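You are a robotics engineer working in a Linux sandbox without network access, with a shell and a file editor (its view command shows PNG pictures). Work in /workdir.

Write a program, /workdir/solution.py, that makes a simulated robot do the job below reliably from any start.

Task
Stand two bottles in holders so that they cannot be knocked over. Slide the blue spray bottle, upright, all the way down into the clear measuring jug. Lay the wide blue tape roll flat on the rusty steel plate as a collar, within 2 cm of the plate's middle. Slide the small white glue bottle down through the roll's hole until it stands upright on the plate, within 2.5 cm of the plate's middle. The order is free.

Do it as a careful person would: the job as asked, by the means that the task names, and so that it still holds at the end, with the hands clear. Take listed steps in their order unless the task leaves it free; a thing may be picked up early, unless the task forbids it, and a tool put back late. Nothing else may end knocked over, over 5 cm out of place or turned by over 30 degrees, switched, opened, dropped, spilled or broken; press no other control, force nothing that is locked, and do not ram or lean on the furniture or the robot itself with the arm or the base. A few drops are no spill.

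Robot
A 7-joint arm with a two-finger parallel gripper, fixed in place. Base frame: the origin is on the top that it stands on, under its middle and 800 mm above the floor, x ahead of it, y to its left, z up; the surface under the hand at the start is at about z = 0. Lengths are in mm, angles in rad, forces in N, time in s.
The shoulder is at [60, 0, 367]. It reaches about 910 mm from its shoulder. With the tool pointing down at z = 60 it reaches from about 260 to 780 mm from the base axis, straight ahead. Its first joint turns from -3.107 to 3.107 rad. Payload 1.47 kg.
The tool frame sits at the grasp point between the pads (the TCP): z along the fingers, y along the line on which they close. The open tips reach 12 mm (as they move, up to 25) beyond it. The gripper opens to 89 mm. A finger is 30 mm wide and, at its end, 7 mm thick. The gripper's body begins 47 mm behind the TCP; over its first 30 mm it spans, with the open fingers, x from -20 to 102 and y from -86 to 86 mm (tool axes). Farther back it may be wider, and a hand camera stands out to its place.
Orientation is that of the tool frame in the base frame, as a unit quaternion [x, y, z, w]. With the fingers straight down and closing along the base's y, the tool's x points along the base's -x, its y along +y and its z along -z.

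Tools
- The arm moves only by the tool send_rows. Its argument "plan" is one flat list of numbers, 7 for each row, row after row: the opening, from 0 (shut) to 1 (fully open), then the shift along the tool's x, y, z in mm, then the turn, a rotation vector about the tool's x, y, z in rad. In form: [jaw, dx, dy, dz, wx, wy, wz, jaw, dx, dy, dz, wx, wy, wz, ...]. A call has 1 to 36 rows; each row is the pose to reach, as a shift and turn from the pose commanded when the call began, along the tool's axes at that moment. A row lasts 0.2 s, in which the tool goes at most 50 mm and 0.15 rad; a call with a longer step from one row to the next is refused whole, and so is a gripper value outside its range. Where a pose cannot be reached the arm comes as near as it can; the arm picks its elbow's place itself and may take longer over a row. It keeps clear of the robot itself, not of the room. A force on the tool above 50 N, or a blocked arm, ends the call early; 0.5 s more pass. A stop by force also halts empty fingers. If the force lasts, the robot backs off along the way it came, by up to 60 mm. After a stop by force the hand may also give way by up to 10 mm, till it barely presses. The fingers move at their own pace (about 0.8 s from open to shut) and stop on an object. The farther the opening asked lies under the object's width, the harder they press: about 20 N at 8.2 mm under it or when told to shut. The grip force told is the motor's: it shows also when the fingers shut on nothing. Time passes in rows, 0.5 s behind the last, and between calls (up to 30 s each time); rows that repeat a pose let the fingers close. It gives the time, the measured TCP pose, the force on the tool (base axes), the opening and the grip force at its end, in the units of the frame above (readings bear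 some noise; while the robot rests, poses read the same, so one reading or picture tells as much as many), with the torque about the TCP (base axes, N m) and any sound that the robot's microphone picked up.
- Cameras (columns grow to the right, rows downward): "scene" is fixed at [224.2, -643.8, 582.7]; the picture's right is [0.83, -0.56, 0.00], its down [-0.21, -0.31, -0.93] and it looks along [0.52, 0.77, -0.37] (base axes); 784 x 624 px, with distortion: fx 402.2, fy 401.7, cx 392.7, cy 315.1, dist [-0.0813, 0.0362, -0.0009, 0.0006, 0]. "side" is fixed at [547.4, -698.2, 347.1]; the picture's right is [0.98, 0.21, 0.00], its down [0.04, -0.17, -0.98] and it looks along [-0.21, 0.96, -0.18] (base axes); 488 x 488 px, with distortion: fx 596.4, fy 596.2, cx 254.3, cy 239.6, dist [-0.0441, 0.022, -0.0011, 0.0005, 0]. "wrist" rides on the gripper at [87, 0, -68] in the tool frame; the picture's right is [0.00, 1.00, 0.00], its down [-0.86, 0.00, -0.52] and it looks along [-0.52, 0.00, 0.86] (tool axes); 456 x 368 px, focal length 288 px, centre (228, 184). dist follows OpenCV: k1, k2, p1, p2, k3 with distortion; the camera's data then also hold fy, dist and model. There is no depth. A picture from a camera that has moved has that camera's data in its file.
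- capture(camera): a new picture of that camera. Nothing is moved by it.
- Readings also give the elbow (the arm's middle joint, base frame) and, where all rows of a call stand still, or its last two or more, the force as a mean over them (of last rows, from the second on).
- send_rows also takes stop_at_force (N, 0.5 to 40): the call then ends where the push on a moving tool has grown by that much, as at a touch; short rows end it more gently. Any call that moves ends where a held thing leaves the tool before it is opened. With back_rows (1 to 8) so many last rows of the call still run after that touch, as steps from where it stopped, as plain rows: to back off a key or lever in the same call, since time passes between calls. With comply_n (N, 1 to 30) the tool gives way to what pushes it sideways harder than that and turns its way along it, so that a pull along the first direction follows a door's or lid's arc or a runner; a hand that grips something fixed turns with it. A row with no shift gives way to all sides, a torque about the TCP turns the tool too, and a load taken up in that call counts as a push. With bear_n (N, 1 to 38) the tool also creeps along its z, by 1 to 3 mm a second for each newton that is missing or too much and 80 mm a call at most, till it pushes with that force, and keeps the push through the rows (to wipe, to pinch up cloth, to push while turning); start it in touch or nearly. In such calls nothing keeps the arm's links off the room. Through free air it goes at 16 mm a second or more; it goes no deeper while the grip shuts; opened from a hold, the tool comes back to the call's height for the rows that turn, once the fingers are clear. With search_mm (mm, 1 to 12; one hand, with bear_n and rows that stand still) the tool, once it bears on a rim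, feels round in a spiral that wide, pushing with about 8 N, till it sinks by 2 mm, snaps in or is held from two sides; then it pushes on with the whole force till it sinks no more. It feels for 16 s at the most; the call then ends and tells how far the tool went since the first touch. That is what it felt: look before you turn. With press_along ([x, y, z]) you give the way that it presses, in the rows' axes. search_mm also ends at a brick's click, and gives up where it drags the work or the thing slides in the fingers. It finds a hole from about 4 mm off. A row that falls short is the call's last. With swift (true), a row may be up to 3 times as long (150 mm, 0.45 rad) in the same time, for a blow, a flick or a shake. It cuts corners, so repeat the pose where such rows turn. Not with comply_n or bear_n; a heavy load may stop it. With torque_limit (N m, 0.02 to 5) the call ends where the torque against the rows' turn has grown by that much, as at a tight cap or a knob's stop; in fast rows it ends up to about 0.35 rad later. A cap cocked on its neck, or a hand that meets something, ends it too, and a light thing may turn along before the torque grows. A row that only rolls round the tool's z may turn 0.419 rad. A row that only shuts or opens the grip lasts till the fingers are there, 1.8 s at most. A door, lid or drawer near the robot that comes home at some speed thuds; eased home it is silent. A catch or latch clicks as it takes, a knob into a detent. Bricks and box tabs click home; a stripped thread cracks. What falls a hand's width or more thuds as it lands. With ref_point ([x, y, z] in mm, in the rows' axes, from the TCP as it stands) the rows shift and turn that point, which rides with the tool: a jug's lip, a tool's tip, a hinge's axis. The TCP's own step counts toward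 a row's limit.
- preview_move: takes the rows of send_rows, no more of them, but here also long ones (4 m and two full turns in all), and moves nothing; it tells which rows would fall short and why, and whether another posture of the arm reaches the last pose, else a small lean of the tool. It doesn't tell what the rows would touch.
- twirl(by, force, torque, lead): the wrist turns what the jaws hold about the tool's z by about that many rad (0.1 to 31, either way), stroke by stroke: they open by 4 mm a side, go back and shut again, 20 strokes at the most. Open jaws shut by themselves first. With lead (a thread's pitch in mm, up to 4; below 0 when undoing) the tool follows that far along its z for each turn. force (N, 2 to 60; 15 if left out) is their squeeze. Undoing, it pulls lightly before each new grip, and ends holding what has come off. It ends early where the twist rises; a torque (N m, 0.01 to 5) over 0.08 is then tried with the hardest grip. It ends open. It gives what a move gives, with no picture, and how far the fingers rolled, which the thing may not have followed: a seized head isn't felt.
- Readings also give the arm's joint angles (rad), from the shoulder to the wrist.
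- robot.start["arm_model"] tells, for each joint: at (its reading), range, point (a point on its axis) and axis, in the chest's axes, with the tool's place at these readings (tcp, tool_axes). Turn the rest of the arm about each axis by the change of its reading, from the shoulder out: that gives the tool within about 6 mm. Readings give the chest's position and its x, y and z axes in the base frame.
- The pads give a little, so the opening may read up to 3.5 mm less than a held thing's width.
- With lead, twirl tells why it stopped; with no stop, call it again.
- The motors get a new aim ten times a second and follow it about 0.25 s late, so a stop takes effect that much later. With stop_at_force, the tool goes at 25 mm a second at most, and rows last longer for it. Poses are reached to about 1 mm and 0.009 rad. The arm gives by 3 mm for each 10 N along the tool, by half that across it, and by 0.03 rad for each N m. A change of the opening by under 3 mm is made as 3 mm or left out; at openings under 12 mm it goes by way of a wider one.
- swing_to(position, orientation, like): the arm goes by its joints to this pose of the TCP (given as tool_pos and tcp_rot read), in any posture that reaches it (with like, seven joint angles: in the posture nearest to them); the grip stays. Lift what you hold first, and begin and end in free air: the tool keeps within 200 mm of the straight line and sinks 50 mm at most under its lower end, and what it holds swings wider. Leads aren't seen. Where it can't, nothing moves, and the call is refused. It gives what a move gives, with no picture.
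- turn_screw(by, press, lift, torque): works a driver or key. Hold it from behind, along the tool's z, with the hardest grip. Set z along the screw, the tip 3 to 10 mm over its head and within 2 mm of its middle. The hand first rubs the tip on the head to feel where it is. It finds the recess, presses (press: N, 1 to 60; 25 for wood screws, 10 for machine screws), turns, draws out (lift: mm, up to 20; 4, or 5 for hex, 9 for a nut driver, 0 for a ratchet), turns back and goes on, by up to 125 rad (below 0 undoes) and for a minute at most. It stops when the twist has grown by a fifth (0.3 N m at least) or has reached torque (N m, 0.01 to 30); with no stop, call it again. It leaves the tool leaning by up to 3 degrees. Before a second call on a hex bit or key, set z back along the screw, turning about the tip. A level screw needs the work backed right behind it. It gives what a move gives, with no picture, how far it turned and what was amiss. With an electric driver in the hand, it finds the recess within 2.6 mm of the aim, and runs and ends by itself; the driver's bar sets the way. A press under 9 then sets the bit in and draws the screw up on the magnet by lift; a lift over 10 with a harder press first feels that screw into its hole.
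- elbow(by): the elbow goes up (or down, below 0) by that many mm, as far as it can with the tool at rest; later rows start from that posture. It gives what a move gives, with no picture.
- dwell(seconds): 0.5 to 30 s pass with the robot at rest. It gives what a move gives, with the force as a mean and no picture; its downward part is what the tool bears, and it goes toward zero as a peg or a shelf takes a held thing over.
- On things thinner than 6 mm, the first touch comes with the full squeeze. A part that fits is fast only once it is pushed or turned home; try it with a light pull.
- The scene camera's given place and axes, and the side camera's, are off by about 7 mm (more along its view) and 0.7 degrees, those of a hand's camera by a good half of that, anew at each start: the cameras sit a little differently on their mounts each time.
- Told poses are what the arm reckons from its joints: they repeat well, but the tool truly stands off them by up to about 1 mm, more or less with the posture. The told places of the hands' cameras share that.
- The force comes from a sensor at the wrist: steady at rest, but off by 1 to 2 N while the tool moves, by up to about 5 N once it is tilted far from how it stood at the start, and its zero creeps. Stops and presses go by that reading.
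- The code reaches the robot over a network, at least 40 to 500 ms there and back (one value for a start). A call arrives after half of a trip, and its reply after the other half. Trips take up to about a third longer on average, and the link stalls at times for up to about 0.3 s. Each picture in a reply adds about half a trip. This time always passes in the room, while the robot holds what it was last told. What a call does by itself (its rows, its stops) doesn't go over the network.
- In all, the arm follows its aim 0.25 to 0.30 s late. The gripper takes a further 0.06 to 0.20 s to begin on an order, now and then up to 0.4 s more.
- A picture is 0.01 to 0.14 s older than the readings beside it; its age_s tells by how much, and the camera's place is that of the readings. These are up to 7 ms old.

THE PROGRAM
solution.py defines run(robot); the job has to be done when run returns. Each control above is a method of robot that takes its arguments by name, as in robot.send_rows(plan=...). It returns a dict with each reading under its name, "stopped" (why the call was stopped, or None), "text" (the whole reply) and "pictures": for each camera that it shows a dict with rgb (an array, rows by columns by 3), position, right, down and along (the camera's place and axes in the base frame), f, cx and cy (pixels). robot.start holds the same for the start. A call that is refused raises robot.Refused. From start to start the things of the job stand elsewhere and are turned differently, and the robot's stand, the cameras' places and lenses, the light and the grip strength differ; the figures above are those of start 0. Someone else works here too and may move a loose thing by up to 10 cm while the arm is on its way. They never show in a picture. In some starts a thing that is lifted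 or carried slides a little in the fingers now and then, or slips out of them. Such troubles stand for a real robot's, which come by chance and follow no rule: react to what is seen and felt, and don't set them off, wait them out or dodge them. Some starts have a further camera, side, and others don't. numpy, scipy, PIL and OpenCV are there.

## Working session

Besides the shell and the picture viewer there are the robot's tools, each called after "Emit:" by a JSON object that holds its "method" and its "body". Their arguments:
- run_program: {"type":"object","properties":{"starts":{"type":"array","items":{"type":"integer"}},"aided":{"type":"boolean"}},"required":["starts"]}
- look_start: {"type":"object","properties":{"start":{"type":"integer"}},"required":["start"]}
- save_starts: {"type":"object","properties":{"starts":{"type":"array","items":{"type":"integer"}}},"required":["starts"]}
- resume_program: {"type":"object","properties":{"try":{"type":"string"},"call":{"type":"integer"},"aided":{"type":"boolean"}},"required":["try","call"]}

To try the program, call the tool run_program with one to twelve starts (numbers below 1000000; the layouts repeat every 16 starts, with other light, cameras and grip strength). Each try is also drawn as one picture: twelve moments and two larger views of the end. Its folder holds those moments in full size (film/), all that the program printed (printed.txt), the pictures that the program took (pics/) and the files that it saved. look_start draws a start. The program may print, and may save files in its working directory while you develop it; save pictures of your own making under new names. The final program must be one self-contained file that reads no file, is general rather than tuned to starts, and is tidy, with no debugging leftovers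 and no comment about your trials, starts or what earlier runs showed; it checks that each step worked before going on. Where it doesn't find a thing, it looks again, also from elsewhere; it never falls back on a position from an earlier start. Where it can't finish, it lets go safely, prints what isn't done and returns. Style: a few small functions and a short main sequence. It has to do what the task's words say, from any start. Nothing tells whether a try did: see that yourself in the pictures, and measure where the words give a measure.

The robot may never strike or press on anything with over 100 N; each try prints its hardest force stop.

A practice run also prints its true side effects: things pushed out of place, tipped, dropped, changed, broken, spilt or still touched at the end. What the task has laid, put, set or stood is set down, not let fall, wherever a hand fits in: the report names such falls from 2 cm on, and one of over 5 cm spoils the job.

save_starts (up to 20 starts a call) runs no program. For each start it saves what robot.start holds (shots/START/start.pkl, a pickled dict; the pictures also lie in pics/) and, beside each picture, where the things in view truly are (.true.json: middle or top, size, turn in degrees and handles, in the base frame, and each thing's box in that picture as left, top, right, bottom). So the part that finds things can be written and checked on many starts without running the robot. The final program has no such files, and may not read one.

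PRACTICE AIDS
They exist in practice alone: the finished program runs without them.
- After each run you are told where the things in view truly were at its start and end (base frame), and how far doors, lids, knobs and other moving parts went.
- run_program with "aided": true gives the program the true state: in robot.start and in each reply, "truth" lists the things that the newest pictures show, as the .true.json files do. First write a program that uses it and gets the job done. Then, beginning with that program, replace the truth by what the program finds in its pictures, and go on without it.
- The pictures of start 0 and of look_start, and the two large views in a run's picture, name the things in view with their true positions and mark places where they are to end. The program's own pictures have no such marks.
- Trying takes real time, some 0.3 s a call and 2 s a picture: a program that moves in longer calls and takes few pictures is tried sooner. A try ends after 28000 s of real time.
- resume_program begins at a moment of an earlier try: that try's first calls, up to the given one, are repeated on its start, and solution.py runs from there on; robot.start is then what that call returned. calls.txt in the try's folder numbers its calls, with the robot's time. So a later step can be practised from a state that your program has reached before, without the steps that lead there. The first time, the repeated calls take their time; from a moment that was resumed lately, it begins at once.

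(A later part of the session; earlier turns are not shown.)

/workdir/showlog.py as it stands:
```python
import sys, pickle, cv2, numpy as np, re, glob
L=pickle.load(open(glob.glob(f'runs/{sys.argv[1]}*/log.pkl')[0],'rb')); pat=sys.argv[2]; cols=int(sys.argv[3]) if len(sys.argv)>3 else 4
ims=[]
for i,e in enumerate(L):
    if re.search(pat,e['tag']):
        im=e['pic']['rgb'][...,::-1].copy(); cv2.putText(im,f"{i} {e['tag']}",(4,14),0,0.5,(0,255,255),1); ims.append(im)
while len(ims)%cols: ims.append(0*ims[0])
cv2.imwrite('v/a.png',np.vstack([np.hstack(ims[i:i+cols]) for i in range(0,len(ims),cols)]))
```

```bash
cd /workdir; f(){ sed -E 's/q=\[[^]]*\]//; s/err \[[^]]*\] \[[^]]*\]//; s/; the commanded.*//; s/T=\[[^]]*\]//' | cut -c1-150; }; for s in 1 5 8; do echo == $s; grep -A8 -m1 "PLAN tape" runs/006_start$s/printed.txt | f; done; echo; grep -A17 -m1 "PLAN spray" runs/006_start6/printed.txt | f;  python3 showlog.py 006_start5 "(hover|grip|lift|lost) tape|over jug|down|lost" 4
```

```text
== 1
 PLAN tape 25.0 1.0 [817.   249.33  31.09   0.09   0.44] [596.45 487.5   43.09  -0.01   0.44] 0.82 0.27
   route [    0. -1000.] gap 37.0 miss 0.0
   swing t=134.9 at [816.8  249.   111.3    0.09   0.44]   F=[-0.1, 0.1, 1.2]  w=88.7 0.1 dq=0.01  
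   jaw t=137.6 at [817.   249.1  111.     0.09   0.44]   F=[-0.2, 0.1, 1.0]  w=46.1 0.1   
   rows t=141.8 at [816.5  249.4   31.     0.09   0.44]   F=[-0.4, 0.0, 1.4]  w=46.1 0.1   
   jaw t=143.8 at [816.5  249.5   31.1    0.09   0.44]   F=[-0.4, 0.3, 1.3]  w=0.0 16.7   
TRUTH tape [821.  203.    0.    0.2] -> [889.  192.    0.    0.2] tilt 0
   rows t=146.5 at [817.2  249.7   91.     0.09   0.44]   F=[-0.3, 0.0, 1.3]  w=0.0 17.3   
  HELD tape [ 67.8 -11.4 -59.9] 0
== 5
 PLAN tape 0.0 1.0 [ 572.9  -253.11   27.     -0.54    0.  ] [732.94  90.16  39.     0.24   0.  ] 0.01 0.01
   route [    0. -1000.] gap 48.0 miss 0.0
   swing t=122.0 at [ 573.1  -253.1   106.6    -0.54   -0.  ]   F=[0.2, -0.1, -0.2]  w=88.8 0.0 dq=0.01  
   jaw t=123.9 at [ 573.2  -253.2   106.8    -0.54   -0.  ]   F=[0.3, 0.0, -0.1]  w=46.0 0.0   
   rows t=127.8 at [ 573.1  -253.3    27.1    -0.54   -0.  ]   F=[0.1, 0.2, -0.1]  w=46.0 0.1   
   jaw t=129.6 at [ 572.7  -252.8    27.2    -0.54   -0.  ]   F=[0.1, 0.2, -0.3]  w=0.0 23.0   
TRUTH tape [ 549.  -293.     0.     0.7] -> [ 620.  -333.     0.     0.7] tilt 0
   rows t=131.7 at [ 572.2  -252.7    86.7    -0.54    0.  ]   F=[0.1, 0.0, -0.2]  w=0.0 23.1   
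  HELD tape [ 71.7 -40.4 -59.7] 0
== 8
 PLAN tape 20.0 1.0 [507.72 158.46  30.68  -2.03   0.35] [769.79 144.69  42.68  -0.88   0.35] 0.35 0.38
   route [    0. -1000.] gap 52.0 miss 0.0
   swing t=136.6 at [508.1  158.8  110.8   -2.03   0.35]   F=[-0.2, 1.2, 0.4]  w=88.8 0.1 dq=0.02  
   jaw t=139.2 at [508.   158.8  110.8   -2.03   0.35]   F=[-0.3, 1.3, 0.5]  w=45.6 0.1   
   rows t=143.2 at [507.6  158.1   30.4   -2.03   0.35]   F=[-0.1, 1.0, 0.5]  w=45.6 0.0   
   jaw t=145.3 at [507.4  158.1   30.4   -2.03   0.35]   F=[0.2, 1.1, 0.4]  w=0.0 20.1   
TRUTH tape [466.  179.    0.   -0.3] -> [409.  190.    0.   -0.2] tilt 0
   rows t=148.0 at [507.5  158.6   90.9   -2.03   0.35]   F=[-0.1, 1.1, 0.4]  w=0.0 20.2   
  HELD tape [-56.8  10.9 -60.2] 0

 PLAN spray 0.0 1.0 [498.6  359.56 215.     1.24   0.  ] [245.23 162.97 219.     0.72   0.  ] 0.06 0.54
   route [    0. -1000.] gap 48.0 miss 0.0
   swing t=50.7 at [498.3  359.6  294.7    1.24   0.  ]   F=[0.2, 0.1, 0.2]  w=88.7 0.1 dq=0.01  
   jaw t=52.7 at [498.5  359.6  295.     1.24   0.  ]   F=[0.1, 0.1, 0.0]  w=59.8 0.0   
   rows t=56.5 at [498.2  359.5  214.9    1.24  -0.  ]   F=[-0.1, -0.2, 0.0]  w=59.8 0.1   
   jaw t=58.6 at [498.6  359.2  214.8    1.24  -0.  ]   F=[0.2, -0.2, 0.0]  w=24.1 28.0   
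   rows t=60.8 at [498.1  359.6  274.9    1.24  -0.  ]   F=[0.0, 0.2, -5.3]  w=24.1 27.6   
TRUTH spray [497.6 359.6   0.    1.2] -> [498.6 359.6  60.    1.2] tilt 1
  HELD spray [ 0.5 -0.   0.1] 1
   route [0. 0.] gap 38.0 miss 0.0
   swing t=62.3 at [498.1  359.3  399.4    1.24  -0.  ]   F=[0.1, 0.0, -5.5]  w=24.1 28.5 dq=0.03  
   swing t=64.0 at [361.3  257.2  405.9    0.96   0.01]   F=[-0.3, -0.2, 0.0]  w=0.0 20.7 dq=0.05 STOP the held thing left the tool
TROUBLE the held thing left the tool
tool_pos: [361.3, 257.2, 405.9]
tcp_rot: [0.887, 0.462, 0.003, -0.001]
ft_force: [-0.3, -0.2, 0.0]
wrist_torque: [0.03, -0.05, 0.01]
grip_width: 0.0
```

View /workdir/v/a.png

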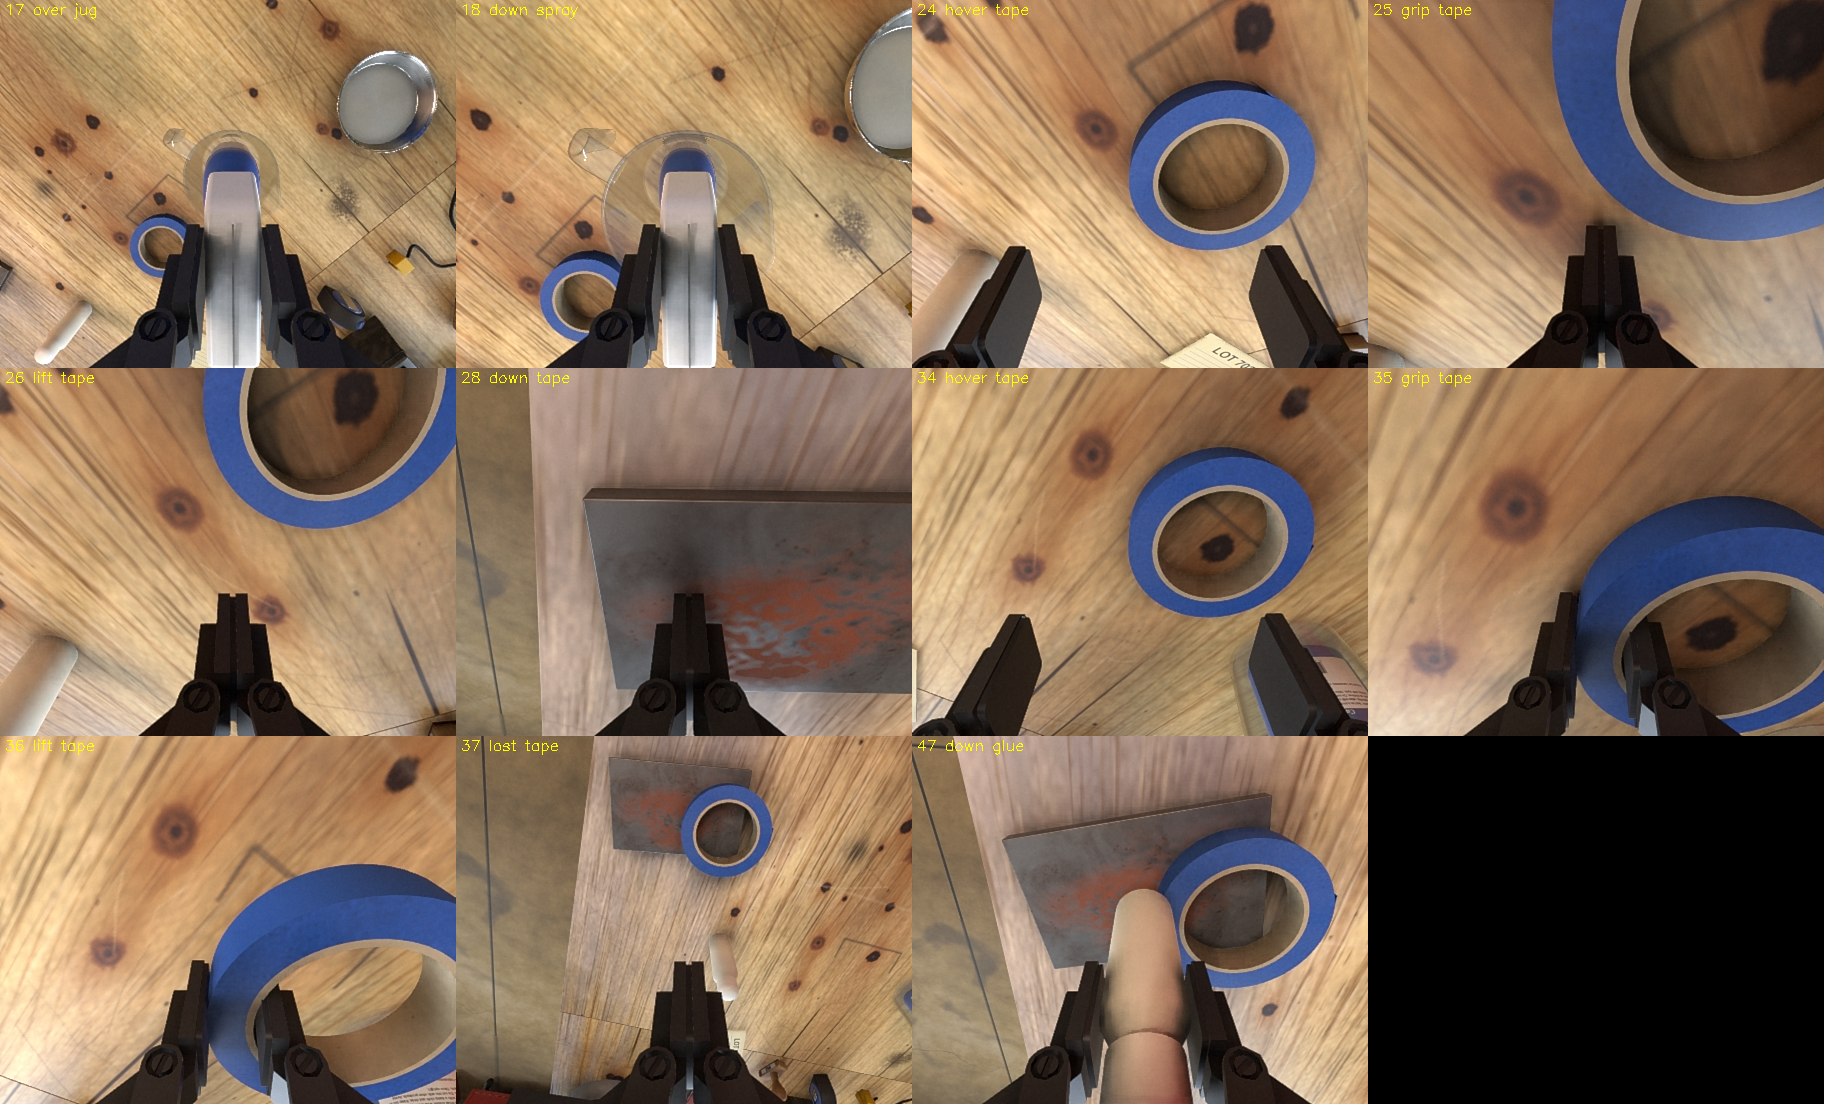

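```bash
cd /workdir; cat > vis.py <<'E'
import cv2
import numpy as np
from scipy.optimize import least_squares
from scipy.spatial.transform import Rotation as Rot


class View:
    """One picture of the hand camera."""

    def __init__(self, picture, opening):
        self.rgb, self.focal = picture["rgb"], picture["f"]
        self.middle = np.array([picture["cx"], picture["cy"]]) - 0.5
        self.told_place = np.array(picture["position"], float)
        self.told_axes = Rot.from_matrix(np.array([picture[k] for k in ("right", "down", "along")]).T).as_matrix()
        self.opening = opening
        self.mount(np.zeros(6))

    def mount(self, error):
        """Applies the camera's mounting error: a shift (mm) and a turn (mrad) in its own axes."""
        self.place = self.told_place + self.told_axes @ error[:3]
        self.axes = self.told_axes @ Rot.from_rotvec(error[3:] / 1000).as_matrix()

    def project(self, points):
        local = (points - self.place) @ self.axes
        return local[..., :2] * self.focal / np.maximum(local[..., 2:], 1) + self.middle

    def on_bench(self, pixels):
        rays = np.c_[(pixels - self.middle) / self.focal, np.ones(len(pixels))] @ self.axes.T
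        return self.place[:2] - rays[:, :2] * self.place[2] / np.minimum(rays[:, 2:], -0.05)


def calibrate(views):
    """The mounting error with which the bench's grain falls on the same spots in all views."""
    marks = [cv2.SIFT_create(900, contrastThreshold=0.02).detectAndCompute(cv2.cvtColor(v.rgb, cv2.COLOR_RGB2GRAY), None) for v in views]
    marks = [(view, cv2.KeyPoint_convert(spots), looks) for view, (spots, looks) in zip(views, marks) if len(spots) > 1]
    pairs = []
    for i, (a, spots_a, looks_a) in enumerate(marks):
        for b, spots_b, looks_b in marks[:i]:
            found = np.array([(m.queryIdx, m.trainIdx) for m in cv2.BFMatcher(crossCheck=True).match(looks_a, looks_b)])
            pa, pb = spots_a[found[:, 0]], spots_b[found[:, 1]]
            near = np.linalg.norm(a.on_bench(pa) - b.on_bench(pb), axis=1) < 20
            if near.sum() > 8:
                pairs.append((a, pa[near], b, pb[near]))

    def mismatch(error):
        for view in views:
            view.mount(error)
        return np.concatenate([(a.on_bench(pa) - b.on_bench(pb)).ravel() for a, pa, b, pb in pairs] + [error / 10])

    error = least_squares(mismatch, np.zeros(6), loss="soft_l1").x
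    error = least_squares(mismatch, error, loss="cauchy").x
    r = mismatch(error)
    return error, len(r) // 2, np.median(np.abs(r))
E
cat > t5.py <<'E'
from vis import *
import pickle, glob, time
np.set_printoptions(precision=1,suppress=True,linewidth=150)
for f in sorted(glob.glob('runs/00[56]*/log.pkl')):
    L=pickle.load(open(f,'rb'))
    print(f)
    for n in (5,10,14,None):
        V=[View(e['pic'],89) for e in L if e['tag'].startswith(('survey','look'))][:n]
        t=time.time(); e,k,m=calibrate(V); print('  ',len(V),e,k,round(m,2),round(time.time()-t,1))
E
python3 t5.py
```

```text
runs/005_start0/log.pkl
   5 [  2.7 399.5 370.4   3.1  -9.9  -0.5] 1117 0.45 0.3
   10 [ -7.4   4.1  -4.    2.3  -7.3 -16.4] 5936 0.6 0.9
   14 [-1.7  5.4 -3.1  2.8 -3.9 -4. ] 9306 0.63 1.7
   28 [-1.5  5.4 -3.8  3.4 -4.  -3.8] 27788 0.53 5.4
runs/006_start1/log.pkl
   5 [  1.5 276.6 322.3  -1.2  -7.5  -0.9] 1222 0.61 0.3
   10 [ 3.6  3.6 -3.2 -0.6 -7.7 -0.9] 5330 0.5 0.9
   14 [ 4.   6.5 -1.7  1.6 -8.  -0.7] 8067 0.55 1.6
   30 [ 4.5  6.1 -2.1  1.8 -8.1  0.1] 38819 0.51 6.3
runs/006_start4/log.pkl
   5 [    0.9   512.2   603.7   176.     45.2 -1470.2] 1557 0.44 0.6
   10 [ 0.1 -1.7 -6.9  0.8  4.2 -3.8] 6280 0.38 1.1
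   14 [-0.4  0.9 -5.7  2.8  4.1 -4.8] 9437 0.43 1.7
   26 [-0.7  0.3 -6.2  2.5  4.1 -5.4] 32822 0.45 4.8
runs/006_start5/log.pkl
   5 [ -44.1  173.3  198.9   -0.7  -42.5 -161. ] 813 0.37 0.3
   10 [-0.6 -4.5 -6.5  1.7 -9.3  5.6] 3075 0.48 0.6
   14 [-0.8 -2.  -5.9  3.6 -9.5  5.2] 5271 0.47 1.4
   32 [ -0.5  -2.1  -6.2   3.4 -10.3   4.7] 34184 0.4 5.9
runs/006_start6/log.pkl
   5 [-12.9   8.8  11.2  -3.3  -5.7 -34. ] 900 0.48 0.3
   10 [-0.8 -1.3 -0.9 -2.7  0.8 -1.8] 2874 0.45 0.8
   14 [-1.  -0.  -0.4 -1.4  0.5 -2.3] 6088 0.48 1.5
   30 [-0.7  0.1 -0.5 -1.2 -0.1 -2.6] 40643 0.45 5.8
runs/006_start7/log.pkl
   5 [ 12.1 129.1 152.7  13.3   2.1  52.3] 1293 0.79 0.4
   10 [-1.1 -1.7  1.  11.9 -7.8  6.8] 5924 0.7 1.1
   14 [-2.2 -0.7  1.  13.  -7.9  5.2] 9062 0.69 1.9
   26 [-1.9 -0.6  0.7 13.1 -8.3  5.2] 25505 0.68 5.1
runs/006_start8/log.pkl
   5 [ 5.  84.7 92.2 -2.6 -8.5  7.1] 735 0.49 0.3
   10 [ -0.4   0.7  -7.2  -3.  -10.6  -7.4] 2209 0.57 0.9
   14 [  0.4   4.3  -6.4   0.3 -10.6  -5.9] 4815 0.59 1.5
   30 [  0.5   3.9  -6.1  -0.7 -10.7  -6.1] 27364 0.55 6.2
```

```bash
cd /workdir && ls && cat motion.py
```

```text
aided.py
kin.py
mont.py
motion.py
mv.py
pics
runs
shots
showlog.py
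solution.py
start0
summ.py
t1.py
t2.py
t3.py
t4.py
t5.py
v
vis.py
import cv2
import numpy as np
from scipy.spatial.transform import Rotation as Rot

SHOULDER = np.array([60.0, 0.0])
FULL_OPENING = 89.0
CAMERA_PLACE, CAMERA_AXIS = np.array([87.0, 0, -68]), np.array([-0.52, 0, 0.854])
# Balls (x, y, z, radius) that cover the hand without its fingers, in tool axes.
HAND = np.array([(0, y, z, r) for y in (-25, 25) for z, r in ((-78, 34), (-125, 38))]
                + [(0, -70, -68, 18), (0, 70, -68, 18), (0, 0, -175, 44), (0, 0, -235, 46),
                   (-42, 0, -103, 26), (92, 0, -82, 26), (58, 0, -112, 14)], float)
# Upright cones (x, y, radius at the foot, radius at the top, height) that cover the robot's stand.
STAND = ([(60, 0, 70, 70, 400), (-95, 172, 32, 32, 1500), (40, 180, 48, 48, 100)]
         + [(105, y, 45, 45, 100) for y in range(-80, 190, 53)])


class Trouble(Exception):
    """A step did not work out."""


def wrap(angle):
    return (angle + np.pi) % (2 * np.pi) - np.pi


def bearing(point):
    """Direction of a point as seen from the arm's first joint."""
    return np.arctan2(point[..., 1] - SHOULDER[1], point[..., 0] - SHOULDER[0])


def tool_axes(poses):
    """A pose is (x, y, z, yaw, lean): the jaws close level, and the fingers lean toward yaw."""
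    yaw, lean = poses[..., 3], poses[..., 4]
    return Rot.from_euler("ZYX", np.stack([yaw, -lean, np.full_like(yaw, np.pi)], -1)).as_matrix()


def raised(poses, by):
    return poses + [0, 0, by, 0, 0]


def combinations(*choices):
    return np.stack(np.meshgrid(*choices, indexing="ij"), -1).reshape(-1, len(choices)).astype(float)


class Arm:
    """Kinematics, judged poses and guarded moves."""

    def __init__(self, robot):
        self.robot, self.reply = robot, robot.start
        model = robot.start["arm_model"]
        chest, origin = np.array(robot.start["chest axes"]), np.array(robot.start["chest position"])
        self.zero, (self.low, self.high) = np.array(model["at"]), np.array(model["range"]).T
        self.points, self.axes = model["point"] @ chest + origin, model["axis"] @ chest
        self.tcp, self.tool = model["tcp"] @ chest + origin, (model["tool_axes"] @ chest).T
        self.opening = FULL_OPENING
        self.load = np.zeros((0, 4))

    @property
    def pose(self):
        axes = Rot.from_quat(self.reply["tcp_rot"]).as_matrix()
        return np.array([*self.reply["tool_pos"], np.arctan2(axes[0, 1], -axes[1, 1]),
                         np.arctan2(axes[2, 0], -axes[2, 2])])

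    def forward(self, joints):
        turn, shift, points, axes = np.tile(np.eye(3), (len(joints), 1, 1)), 0, [], []
        for i in range(7):
            points.append(turn @ self.points[i] + shift)
            axes.append(turn @ self.axes[i])
            turn = turn @ Rot.from_rotvec(np.outer(joints[:, i] - self.zero[i], self.axes[i])).as_matrix()
            shift = points[-1] - turn @ self.points[i]
        return turn @ self.tcp + shift, turn @ self.tool, np.stack(points, 1), np.stack(axes, 1)

    def inverse(self, poses):
        """Elbow-up joint angles for the poses, and by how much each pose is missed."""
        goal, rest = tool_axes(poses), np.tile([0, 0.2, 0, 1.9, 0, 1.1, 0], (len(poses), 1))
        rest[:, 0] = bearing(poses)
        rest[:, 6] = wrap(rest[:, 0] - poses[:, 3])
        joints, low, high = rest.copy(), self.low + 0.06, self.high - 0.06
        for pull in np.r_[np.full(25, 0.3), np.zeros(20)]:
            tcp, tool, points, axes = self.forward(joints)
            miss = np.hstack([(poses[:, :3] - tcp) / 300, Rot.from_matrix(goal @ tool.transpose(0, 2, 1)).as_rotvec()])
            jac = np.concatenate([np.cross(axes, tcp[:, None] - points) / 300, axes], 2)
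            jac[:, 6] *= np.abs(joints[:, 6:]) < high[6] - 1e-6
            drift = (pull * (rest - joints) * [0, 0, 1, 0, 0.3, 0, 0])[..., None]
            damped = jac.transpose(0, 2, 1) @ jac + (0.03 * pull + 3e-4) * np.eye(6)
            step = (drift + jac @ np.linalg.solve(damped, miss[..., None] - jac.transpose(0, 2, 1) @ drift))[..., 0]
            joints = np.clip(joints + step / np.maximum(1, np.abs(step).max(1, keepdims=True) / 0.3), low, high)
        return joints, 300 * np.linalg.norm(miss, axis=1)

    def clearance(self, joints, cones, opening):
        """Least gap between the cones and the forearm, the hand and what it holds."""
        tcp, tool, points, _ = self.forward(joints)
        fingers = [(0, side * (opening / 2 + 6), z, 17) for side in (-1, 1) for z in (5, -25)]
        balls = np.vstack([HAND, fingers, self.load])
        along = np.linspace(0.4, 1, 5)[:, None]
        centres = np.concatenate([tcp[:, None] + balls[:, :3] @ tool.transpose(0, 2, 1),
                                  points[:, 3:4] * (1 - along) + points[:, 5:6] * along], 1)[:, :, None]
        x, y, foot, top, height = np.array(list(cones) + STAND, float).T
        out = np.hypot(centres[..., 0] - x, centres[..., 1] - y) - foot
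        out -= (top - foot) * np.clip(centres[..., 2] / height, 0, 1)
        over = centres[..., 2] - height
        gap = np.hypot(np.maximum(out, 0), np.maximum(over, 0)) + np.minimum(np.maximum(out, over), 0)
        gap -= np.r_[balls[:, 3], np.full(5, 62)][:, None]
        gap[:, -5:, -len(STAND)] += 30
        return gap.min((1, 2))

    def cost(self, poses, cones, opening):
        """How awkward each pose is: 100 or more where it is out of reach."""
        joints, miss = self.inverse(poses)
        tight = np.maximum(0, 45 - self.clearance(joints, cones, opening)) / 25
        near_limit = np.maximum(0, 0.35 - np.minimum(joints - self.low, self.high - joints)).sum(1)
        stretched = np.maximum(0, 1.1 - joints[:, 3])
        straight_wrist = np.maximum(0, 0.5 - joints[:, 5])
        twisted = 0.1 * np.abs(joints[:, 6]) + 0.2 * np.abs(joints[:, 4]) + 0.5 * np.abs(joints[:, 2])
        return np.where(miss > 0.7, 100 + miss, 0) + tight ** 3 + 4 * near_limit + 3 * stretched ** 2 + straight_wrist + twisted

    def rows(self, poses, **guards):
        now = Rot.from_quat(self.reply["tcp_rot"])
        shifts = now.inv().apply(poses[:, :3] - self.reply["tool_pos"])
        turns = (now.inv() * Rot.from_matrix(tool_axes(poses))).as_rotvec()
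        plan = np.c_[np.full(len(poses), self.opening / FULL_OPENING), shifts, turns]
        self.reply = self.robot.send_rows(plan=plan.ravel().tolist(), **guards)
        self.note('rows', poses[-1])
        return self.reply["stopped"]

    def line(self, goal, step=20.0, **guards):
        """Goes straight to the goal; tells why it stopped early, if it did."""
        start = self.pose
        way = np.r_[goal[:3] - start[:3], wrap(goal[3:] - start[3:])]
        count = int(max(np.linalg.norm(way[:3]) / step, np.linalg.norm(way[3:]) / 0.1)) + 1
        poses = start + np.outer(np.arange(1, count + 1) / count, way)
        for part in np.array_split(poses, (count + 35) // 36):
            if self.rows(part, **guards):
                return self.reply["stopped"]
        return None

    def set_opening(self, opening):
        self.opening = opening
        self.reply = self.robot.send_rows(plan=[opening / FULL_OPENING, 0, 0, 0, 0, 0, 0] * 3)
        self.note('jaw', self.pose)

    def route(self, goal, cones):
        """Joint angles along three legs: up, round the base and down, as high and as far in as the way demands."""
        ends = np.array([self.pose, goal])
        first, last = np.c_[np.hypot(*(ends[:, :2] - SHOULDER).T), bearing(ends), ends[:, 2],
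                            wrap(ends[:, 3] - bearing(ends)), ends[:, 4]]
        detours = combinations([0, -60, 60, -130, -220], [-1000, 0, 40, 90, 150, 230])
        arcs = []
        for bulge, rise in detours:
            up, down = (raised(end, max(0, ends[:, 2].max() + rise - end[2])) for end in (first, last))
            across = np.linspace(up, down, 15)
            across[:, 0] += bulge * np.sin(np.linspace(0, np.pi, 15))
            arcs.append(np.vstack([(first + up) / 2, across, (down + last) / 2, last]))
        reach, angle, z, yaw, lean = np.vstack(arcs).T
        poses = np.c_[SHOULDER[0] + reach * np.cos(angle), reach * np.sin(angle), z, angle + yaw, lean]
        joints, miss = self.inverse(poses)
        gaps = self.clearance(joints, cones, max(self.opening, self.reply["grip_width"])).reshape(len(detours), -1)
        miss, joints = miss.reshape(gaps.shape), joints.reshape(*gaps.shape, 7)
        trouble = (np.maximum(0, 45 - gaps) / 25) ** 3 + np.minimum(miss, 30) / 5
        best = np.argmin(trouble.sum(1) + np.abs(detours[:, 0]) / 100 + np.maximum(detours[:, 1], -20) / 100)
        print('   route', detours[best], 'gap', gaps[best].min().round(), 'miss', miss[best].max().round(1))
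        return joints[best]

    def travel(self, goal, cones):
        """Moves through free air, in short swings that keep the elbow up."""
        path = self.route(goal, cones)
        tcps, tools = self.forward(path)[:2]
        tcps[-1], tools[-1] = goal[:3], tool_axes(goal)
        for i, (tcp, tool, joints) in enumerate(zip(tcps, tools, path)):
            if i + 1 < len(path):
                here, ahead = tcp - self.reply["tool_pos"], tcps[i + 1] - self.reply["tool_pos"]
                corner = np.linalg.norm(np.cross(here, ahead)) / (np.linalg.norm(ahead) + 1)
                if corner < 8 and np.linalg.norm(ahead) < 200 and np.abs(path[i + 1] - self.reply["joint angles"]).max() < 0.8:
                    continue
            try:
                self.reply = self.robot.swing_to(position=tcp.tolist(), like=joints.tolist(),
                                                 orientation=Rot.from_matrix(tool).as_quat().tolist())
                if i + 1 == len(path) or self.reply["stopped"] or len(self.load): self.note('swing', goal, joints)
            except self.robot.Refused as e:
                print('REFUSED', e, tcp, joints, self.reply["joint angles"])
                if i + 1 == len(path):
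                    self.line(goal)
            if self.reply["stopped"]:
                raise Trouble(self.reply["stopped"])

    def note(self, what, goal, joints=None):
        r = self.reply
        e = self.pose - goal
        print(f"   {what} t={r['t']} at {np.round(self.pose,2)} err {np.round(e[:3],1)} {np.round(wrap(e[3:]),3)} q={np.round(r['joint angles'],2)} F={r['ft_force']} T={r['wrist_torque']} w={r['grip_width']} {r['grip_force']}",
              '' if joints is None else 'dq=%.2f' % np.abs(joints - r['joint angles']).max(), ('STOP ' + str(r['stopped'])) if r['stopped'] else '',
              {k: v for k, v in r.items() if 'sound' in k or 'heard' in k} or '')
```

```bash
cd /workdir && cat aided.py && cat vis.py && cat showlog.py mont.py summ.py t2.py
```

```text
import pickle
np.set_printoptions(suppress=True, linewidth=200)
LOG = []
TRUE = {}
NAMES = {"spray": "spray bottle", "jug": "measuring jug", "tape": "masking tape", "plate": "steel plate", "glue": "glue bottle", "pail": "red pail"}
SIZE = {"spray": (50, 58, 225), "jug": (85, 95, 145), "tape": (56, 56, 37), "plate": (85, 85, 12), "glue": (18, 18, 136), "pail": (130, 185, 455)}

def take_truth(r):
    for t in r.get("truth", []):
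        for k, n in NAMES.items():
            if t["name"] == n:
                a = np.radians(t["yaw"]); off = {"spray": 8, "jug": -15}.get(k, 0)
                new = np.array([t["centre"][0] + off * np.cos(a), t["centre"][1] + off * np.sin(a), t["foot_top_z"][0], a])
                if k in TRUE and np.linalg.norm(new[:3] - TRUE[k][:3]) > 3: print("TRUTH", k, TRUE[k].round(1), "->", new.round(1), "tilt", t["tilt"])
                TRUE[k] = new; TRUE[k + "_tilt"] = t["tilt"]

def snap(arm, tag):
    r = arm.robot.capture(camera="wrist")
    take_truth(r)
    LOG.append(dict(tag=tag, pic=r["pictures"]["wrist"], truth=r.get("truth"), state={k: arm.reply[k] for k in ("t", "tool_pos", "tcp_rot", "grip_width", "ft_force", "wrist_torque")}))

def cones(*skip):
    return [(*TRUE[k][:2], *SIZE[k]) for k in SIZE if k in TRUE and k not in skip]

def look(arm, name, count):
    centre = np.r_[TRUE[name][:2], SIZE[name][2] * 0.6]
    yaw, lean, distance = combinations(bearing(centre) + np.radians(np.arange(-90, 91, 15)), np.radians(np.arange(0, 66, 8)), [300, 360, 440]).T
    poses = np.c_[np.zeros((len(yaw), 3)), yaw, lean]
    axes = tool_axes(poses)
    along = axes @ CAMERA_AXIS
    poses[:, :3] = centre - along * distance[:, None] - axes @ CAMERA_PLACE
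    cost = arm.cost(poses, cones(), FULL_OPENING) + 6 * (1 + along[:, 2]) + distance / 100 + np.maximum(0, 290 - poses[:, 2]) / 30
    for _ in range(count):
        best = np.argmin(cost)
        print('  look', name, poses[best].round(2), distance[best], cost[best].round(2))
        arm.travel(poses[best], cones())
        snap(arm, "look " + name)
        cost += 20 * (along @ along[best] > np.cos(0.35))

GRIP = {"spray": (0, 215, 60, np.arange(-30, 36, 5)), "tape": (46.5, 0, 46, [0, 10, 20, 25, 30, 35, 40, 45]), "glue": (0, 88, 76, [0, 10, 20, 25, 30, 35, 40, 45])}
def hold_poses(name, foot, yaws, lean, side):
    off, z = GRIP[name][:2]
    z = z or 3 + 24 * np.cos(lean) + 15 * np.sin(lean)
    return np.c_[foot[0] - side * off * np.sin(yaws), foot[1] + side * off * np.cos(yaws), 0 * yaws + foot[2] + z, yaws, 0 * yaws + lean]

LOADS = {"spray": [(0, 0, 42, 44), (0, 0, 100, 40)], "tape": [(x, y, 12, 26) for x, y in ((30, 0), (-30, 0), (0, 30), (0, -30))], "glue": [(0, 0, 18, 20), (0, 0, 55, 20)]}

def put(arm, name, holder, floor, rim):
    look(arm, holder, 2); look(arm, name, 2)
    for _ in range(3):
        foot, goal = TRUE[name][:3], np.r_[TRUE[holder][:2], floor]
        opening = GRIP[name][2]
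        lift = rim - floor + 40
        around = np.radians(np.arange(-170, 171, 10))
        pick_yaws = TRUE[name][3] + np.array([0, np.pi]) if name == "spray" else bearing(foot) + around
        ways = combinations(np.radians(GRIP[name][3]), [-1, 1] if name == "tape" else [1])
        picks = np.array([hold_poses(name, foot, pick_yaws, *w) for w in ways])
        places = np.array([hold_poses(name, goal, bearing(goal) + around, *w) for w in ways])
        def cost(p, up, skip):
            f = p.reshape(-1, 5)
            return np.maximum(arm.cost(f, cones(*skip), opening), arm.cost(raised(f, up), cones(*skip), opening)).reshape(p.shape[:2])
        c1, c2 = cost(picks, 70, [name, "plate"]), cost(places, lift, [name, holder, "tape"])
        total = c1.min(1) + c2.min(1) + np.abs(ways[:, 0]) * 1.5 + (ways[:, 0] < 0)
        w = np.argmin(total)
        pick, place = picks[w, c1[w].argmin()], places[w, c2[w].argmin()]
        print(" PLAN", name, np.degrees(ways[w, 0]).round(), ways[w, 1], pick.round(2), place.round(2), c1[w].min().round(2), c2[w].min().round(2))
        arm.travel(raised(pick, 80), cones())
        snap(arm, "hover " + name)
        if np.linalg.norm(TRUE[name][:3] - foot) < 3: break
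    arm.set_opening(opening)
    if arm.line(pick, stop_at_force=8):
        snap(arm, "bump " + name); arm.line(raised(pick, 80)); return
    arm.set_opening(0)
    snap(arm, "grip " + name)
    inv = tool_axes(pick)
    arm.load = np.array([(*((foot + b[:3] - pick[:3]) @ inv), b[3]) for b in LOADS[name]])
    try:
        s = arm.line(raised(pick, 60), 10)
        snap(arm, "lift " + name); print("  HELD", name, (TRUE[name][:3] - arm.pose[:3] - (foot - pick[:3])).round(1), TRUE[name + "_tilt"])
        if s: raise Trouble(s)
        for _ in range(3):
            arm.travel(raised(place, lift), cones(name))
            snap(arm, "over " + holder); print("  HELD", name, (TRUE[name][:3] - arm.pose[:3] - (goal - place[:3])).round(1), TRUE[name + "_tilt"])
            d = TRUE[holder][:2] - goal[:2]
            if np.linalg.norm(d) < 2: break
            place[:2] += d; goal[:2] += d
        s = arm.line(raised(place, 8), stop_at_force=5)
        if not s: s = arm.line(raised(place, -6), 1.0, stop_at_force=3)
        snap(arm, "down " + name)
    except Trouble as e:
        print("TROUBLE", e, arm.reply["text"])
        arm.reply = arm.robot.dwell(seconds=1)
        print(arm.reply["text"])
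        snap(arm, "lost " + name)
        take_truth(arm.robot.capture(camera="scene"))
    arm.load = np.zeros((0, 4))
    arm.set_opening(opening)
    arm.line(raised(arm.pose, 80))
    arm.set_opening(FULL_OPENING)
    snap(arm, "left " + name)

def run(robot):
    arm = Arm(robot)
    take_truth(robot.start)
    try:
        p = arm.pose; p[2] = 520
        arm.line(p, 30)
        for reach, z, lean, angles in ((370, 580, 42, (75, 50, 25, 0, -25)), (570, 520, 38, (-20, 0, 20, 40, 60))):
            for a in np.radians(angles):
                arm.travel(np.array([60 + reach * np.cos(a), reach * np.sin(a), z, a, np.radians(lean)]), cones())
                snap(arm, "survey")
        for name, holder, floor, rim in (("spray", "jug", 4, 145), ("tape", "plate", 12, 30), ("glue", "plate", 12, 45)):
            for _ in range(2):
                if TRUE[name + "_tilt"] > 20: print("FALLEN", name); look(arm, name, 2); break
                put(arm, name, holder, floor, rim)
                print("RESULT", name, (TRUE[name] - TRUE[holder]).round(1), TRUE[name + "_tilt"])
                if np.linalg.norm(TRUE[name][:2] - TRUE[holder][:2]) < 15: break
        look(arm, "plate", 2); look(arm, "jug", 2)
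    finally:
        pickle.dump(LOG, open("log.pkl", "wb"))
import cv2
import numpy as np
from scipy.optimize import least_squares
from scipy.spatial.transform import Rotation as Rot


class View:
    """One picture of the hand camera."""

    def __init__(self, picture, opening):
        self.rgb, self.focal = picture["rgb"], picture["f"]
        self.middle = np.array([picture["cx"], picture["cy"]]) - 0.5
        self.told_place = np.array(picture["position"], float)
        self.told_axes = Rot.from_matrix(np.array([picture[k] for k in ("right", "down", "along")]).T).as_matrix()
        self.opening = opening
        self.mount(np.zeros(6))

    def mount(self, error):
        """Applies the camera's mounting error: a shift (mm) and a turn (mrad) in its own axes."""
        self.place = self.told_place + self.told_axes @ error[:3]
        self.axes = self.told_axes @ Rot.from_rotvec(error[3:] / 1000).as_matrix()

    def project(self, points):
        local = (points - self.place) @ self.axes
        return local[..., :2] * self.focal / np.maximum(local[..., 2:], 1) + self.middle

    def on_bench(self, pixels):
        rays = np.c_[(pixels - self.middle) / self.focal, np.ones(len(pixels))] @ self.axes.T
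        return self.place[:2] - rays[:, :2] * self.place[2] / np.minimum(rays[:, 2:], -0.05)


def calibrate(views):
    """The mounting error with which the bench's grain falls on the same spots in all views."""
    marks = [cv2.SIFT_create(900, contrastThreshold=0.02).detectAndCompute(cv2.cvtColor(v.rgb, cv2.COLOR_RGB2GRAY), None) for v in views]
    marks = [(view, cv2.KeyPoint_convert(spots), looks) for view, (spots, looks) in zip(views, marks) if len(spots) > 1]
    pairs = []
    for i, (a, spots_a, looks_a) in enumerate(marks):
        for b, spots_b, looks_b in marks[:i]:
            found = np.array([(m.queryIdx, m.trainIdx) for m in cv2.BFMatcher(crossCheck=True).match(looks_a, looks_b)])
            pa, pb = spots_a[found[:, 0]], spots_b[found[:, 1]]
            near = np.linalg.norm(a.on_bench(pa) - b.on_bench(pb), axis=1) < 20
            if near.sum() > 8:
                pairs.append((a, pa[near], b, pb[near]))

    def mismatch(error):
        for view in views:
            view.mount(error)
        return np.concatenate([(a.on_bench(pa) - b.on_bench(pb)).ravel() for a, pa, b, pb in pairs] + [error / 10])

    error = least_squares(mismatch, np.zeros(6), loss="soft_l1").x
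    error = least_squares(mismatch, error, loss="cauchy").x
    r = mismatch(error)
    return error, len(r) // 2, np.median(np.abs(r))
import sys, pickle, cv2, numpy as np, re, glob
L=pickle.load(open(glob.glob(f'runs/{sys.argv[1]}*/log.pkl')[0],'rb')); pat=sys.argv[2]; cols=int(sys.argv[3]) if len(sys.argv)>3 else 4
ims=[]
for i,e in enumerate(L):
    if re.search(pat,e['tag']):
        im=e['pic']['rgb'][...,::-1].copy(); cv2.putText(im,f"{i} {e['tag']}",(4,14),0,0.5,(0,255,255),1); ims.append(im)
while len(ims)%cols: ims.append(0*ims[0])
cv2.imwrite('v/a.png',np.vstack([np.hstack(ims[i:i+cols]) for i in range(0,len(ims),cols)]))
import sys, cv2, numpy as np
out=sys.argv[1]; cols=int(sys.argv[2]); w=int(sys.argv[3]); fs=sys.argv[4:]
ims=[]
for f in fs:
    im=cv2.imread(f)
    if im is None: continue
    im=cv2.resize(im,(w,int(im.shape[0]*w/im.shape[1])),interpolation=cv2.INTER_AREA if w<im.shape[1] else cv2.INTER_CUBIC)
    cv2.putText(im,f[-34:],(4,14),0,0.45,(0,255,255),1); ims.append(im)
h=max(i.shape[0] for i in ims)
rows=(len(ims)+cols-1)//cols
M=np.zeros((rows*h,cols*w,3),np.uint8)
for k,i in enumerate(ims): M[k//cols*h:k//cols*h+i.shape[0],k%cols*w:(k%cols+1)*w]=i
cv2.imwrite(out,M)
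import pickle, json, sys, glob, numpy as np
for s in map(int,sys.argv[1:]):
    d=pickle.load(open(f'shots/{s}/start.pkl','rb'))
    print('==',s,d['tool_pos'],d['tcp_rot'],d['joint angles'],d['chest position'],[ (c,p['rgb'].shape[:2],round(p['f'])) for c,p in d['pictures'].items()], d['pictures']['scene']['position'])
    th={}
    for f in glob.glob(f'shots/{s}/pics/*.true.json'):
        for t in json.load(open(f))['things']: th[t['name']]=t
    for n,t in th.items():
        if 'size' in t: print('   ',n,t['centre'],t['size'],t['yaw'],t['tilt'],t['foot_top_z'],t.get('handles',''), 'r=%d'%np.hypot(*t['centre'][:2]))
import pickle, json, glob, numpy as np, cv2
def proj(p,P):
    d=P-p['position']; x=d@p['right']; y=d@p['down']; z=d@p['along']; x=x/z;y=y/z
    k=p.get('dist',np.zeros(5)); r2=x*x+y*y; s=1+k[0]*r2+k[1]*r2*r2
    xd=x*s+2*k[2]*x*y+k[3]*(r2+2*x*x); yd=y*s+k[2]*(r2+2*y*y)+2*k[3]*x*y
    return p['f']*xd+p['cx'], p.get('fy',p['f'])*yd+p['cy']
def truth(s):
    th={}
    for f in glob.glob(f'shots/{s}/pics/*.true.json'):
        for t in json.load(open(f))['things']: th[t['name']]=t
    return th
def rect(s,name,useyaw,W,Ht,k=3.5,cam='side',dyaw=0):
    p=pickle.load(open(f'shots/{s}/start.pkl','rb'))['pictures'][cam]; t=truth(s)[name]
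    c=np.array(t['centre'][:2]+[0.]); d=c-p['position']
    a=np.radians(t['yaw']+dyaw) if useyaw else np.arctan2(d[1],d[0])-np.pi/2
    u,z=np.meshgrid(np.arange(-W,W,1/k),np.arange(Ht,-25,-1/k))
    P=c+u[...,None]*[np.cos(a),np.sin(a),0]+z[...,None]*[0,0,1]
    x,y=proj(p,P); im=cv2.remap(p['rgb'][...,::-1].copy(),x.astype('f4'),y.astype('f4'),cv2.INTER_CUBIC)
    for g in range(-W//10*10,W,10): cv2.line(im,(int((g+W)*k),0),(int((g+W)*k),2000 if g%50==0 else 10),(0,255,0),1)
    for g in range(0,Ht,10):
        cv2.line(im,(0,int((Ht-g)*k)),(2000 if g%50==0 else 10,int((Ht-g)*k)),(0,255,0),1)
    cv2.putText(im,str(s),(20,30),0,0.7,(0,255,255),2)
    return im
if __name__=='__main__':
    sc=[]
    for s in list(range(22))+list(range(23,32)):
        p=pickle.load(open(f'shots/{s}/start.pkl','rb'))['pictures']['side']; T=truth(s); o=[s]
        for n in ('spray bottle','glue bottle','measuring jug'):
            t=T[n]; d=np.array(t['centre'])-p['position']; o+=[round(p['f']/np.linalg.norm(d),2), round(abs(np.sin(np.arctan2(d[1],d[0])-np.radians(t['yaw']))),2)]
        sc.append(o)
    b=sorted(sc,key=lambda o:-o[1]*o[2]**4)[:2]; c=sorted(sc,key=lambda o:-o[1]*(1-o[2])**2)[:1]; g=sorted(sc,key=lambda o:-o[3])[:1];j=sorted(sc,key=lambda o:-o[5]*o[6])[:1]
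    cv2.imwrite('v/a.png',np.hstack([rect(o[0],'spray bottle',1,70,250) for o in b]+[rect(o[0],'spray bottle',1,40,250,dyaw=90) for o in c]+[rect(o[0],'glue bottle',0,40,250) for o in g]))
```

```bash
cd /workdir && python showlog.py 006_start1 "." 6 && cp v/a.png v/b.png && python showlog.py 006_start6 "." 6 && python -c "
import cv2
for n in 'ab':
    im=cv2.imread(f'v/{n}.png'); print(im.shape); cv2.imwrite(f'v/{n}.png',cv2.resize(im,None,fx=0.72,fy=0.72,interpolation=cv2.INTER_AREA))"; ls runs runs/006_start1* runs/006_start1*/pics | head -40
```

```text
(3312, 2736, 3)
(3312, 2736, 3)
runs:
003_start0
004_start0
005_start0
006_start1
006_start4
006_start5
006_start6
006_start7
006_start8

runs/006_start1:
calls.txt
film
film.png
log.pkl
pics
printed.txt
solution.py

runs/006_start1/pics:
000_scene.json
000_scene.png
000_side.json
000_side.png
000_wrist.json
000_wrist.png
006_wrist.json
006_wrist.png
008_wrist.json
008_wrist.png
011_wrist.json
011_wrist.png
013_wrist.json
013_wrist.png
015_wrist.json
015_wrist.png
019_wrist.json
019_wrist.png
022_wrist.json
```

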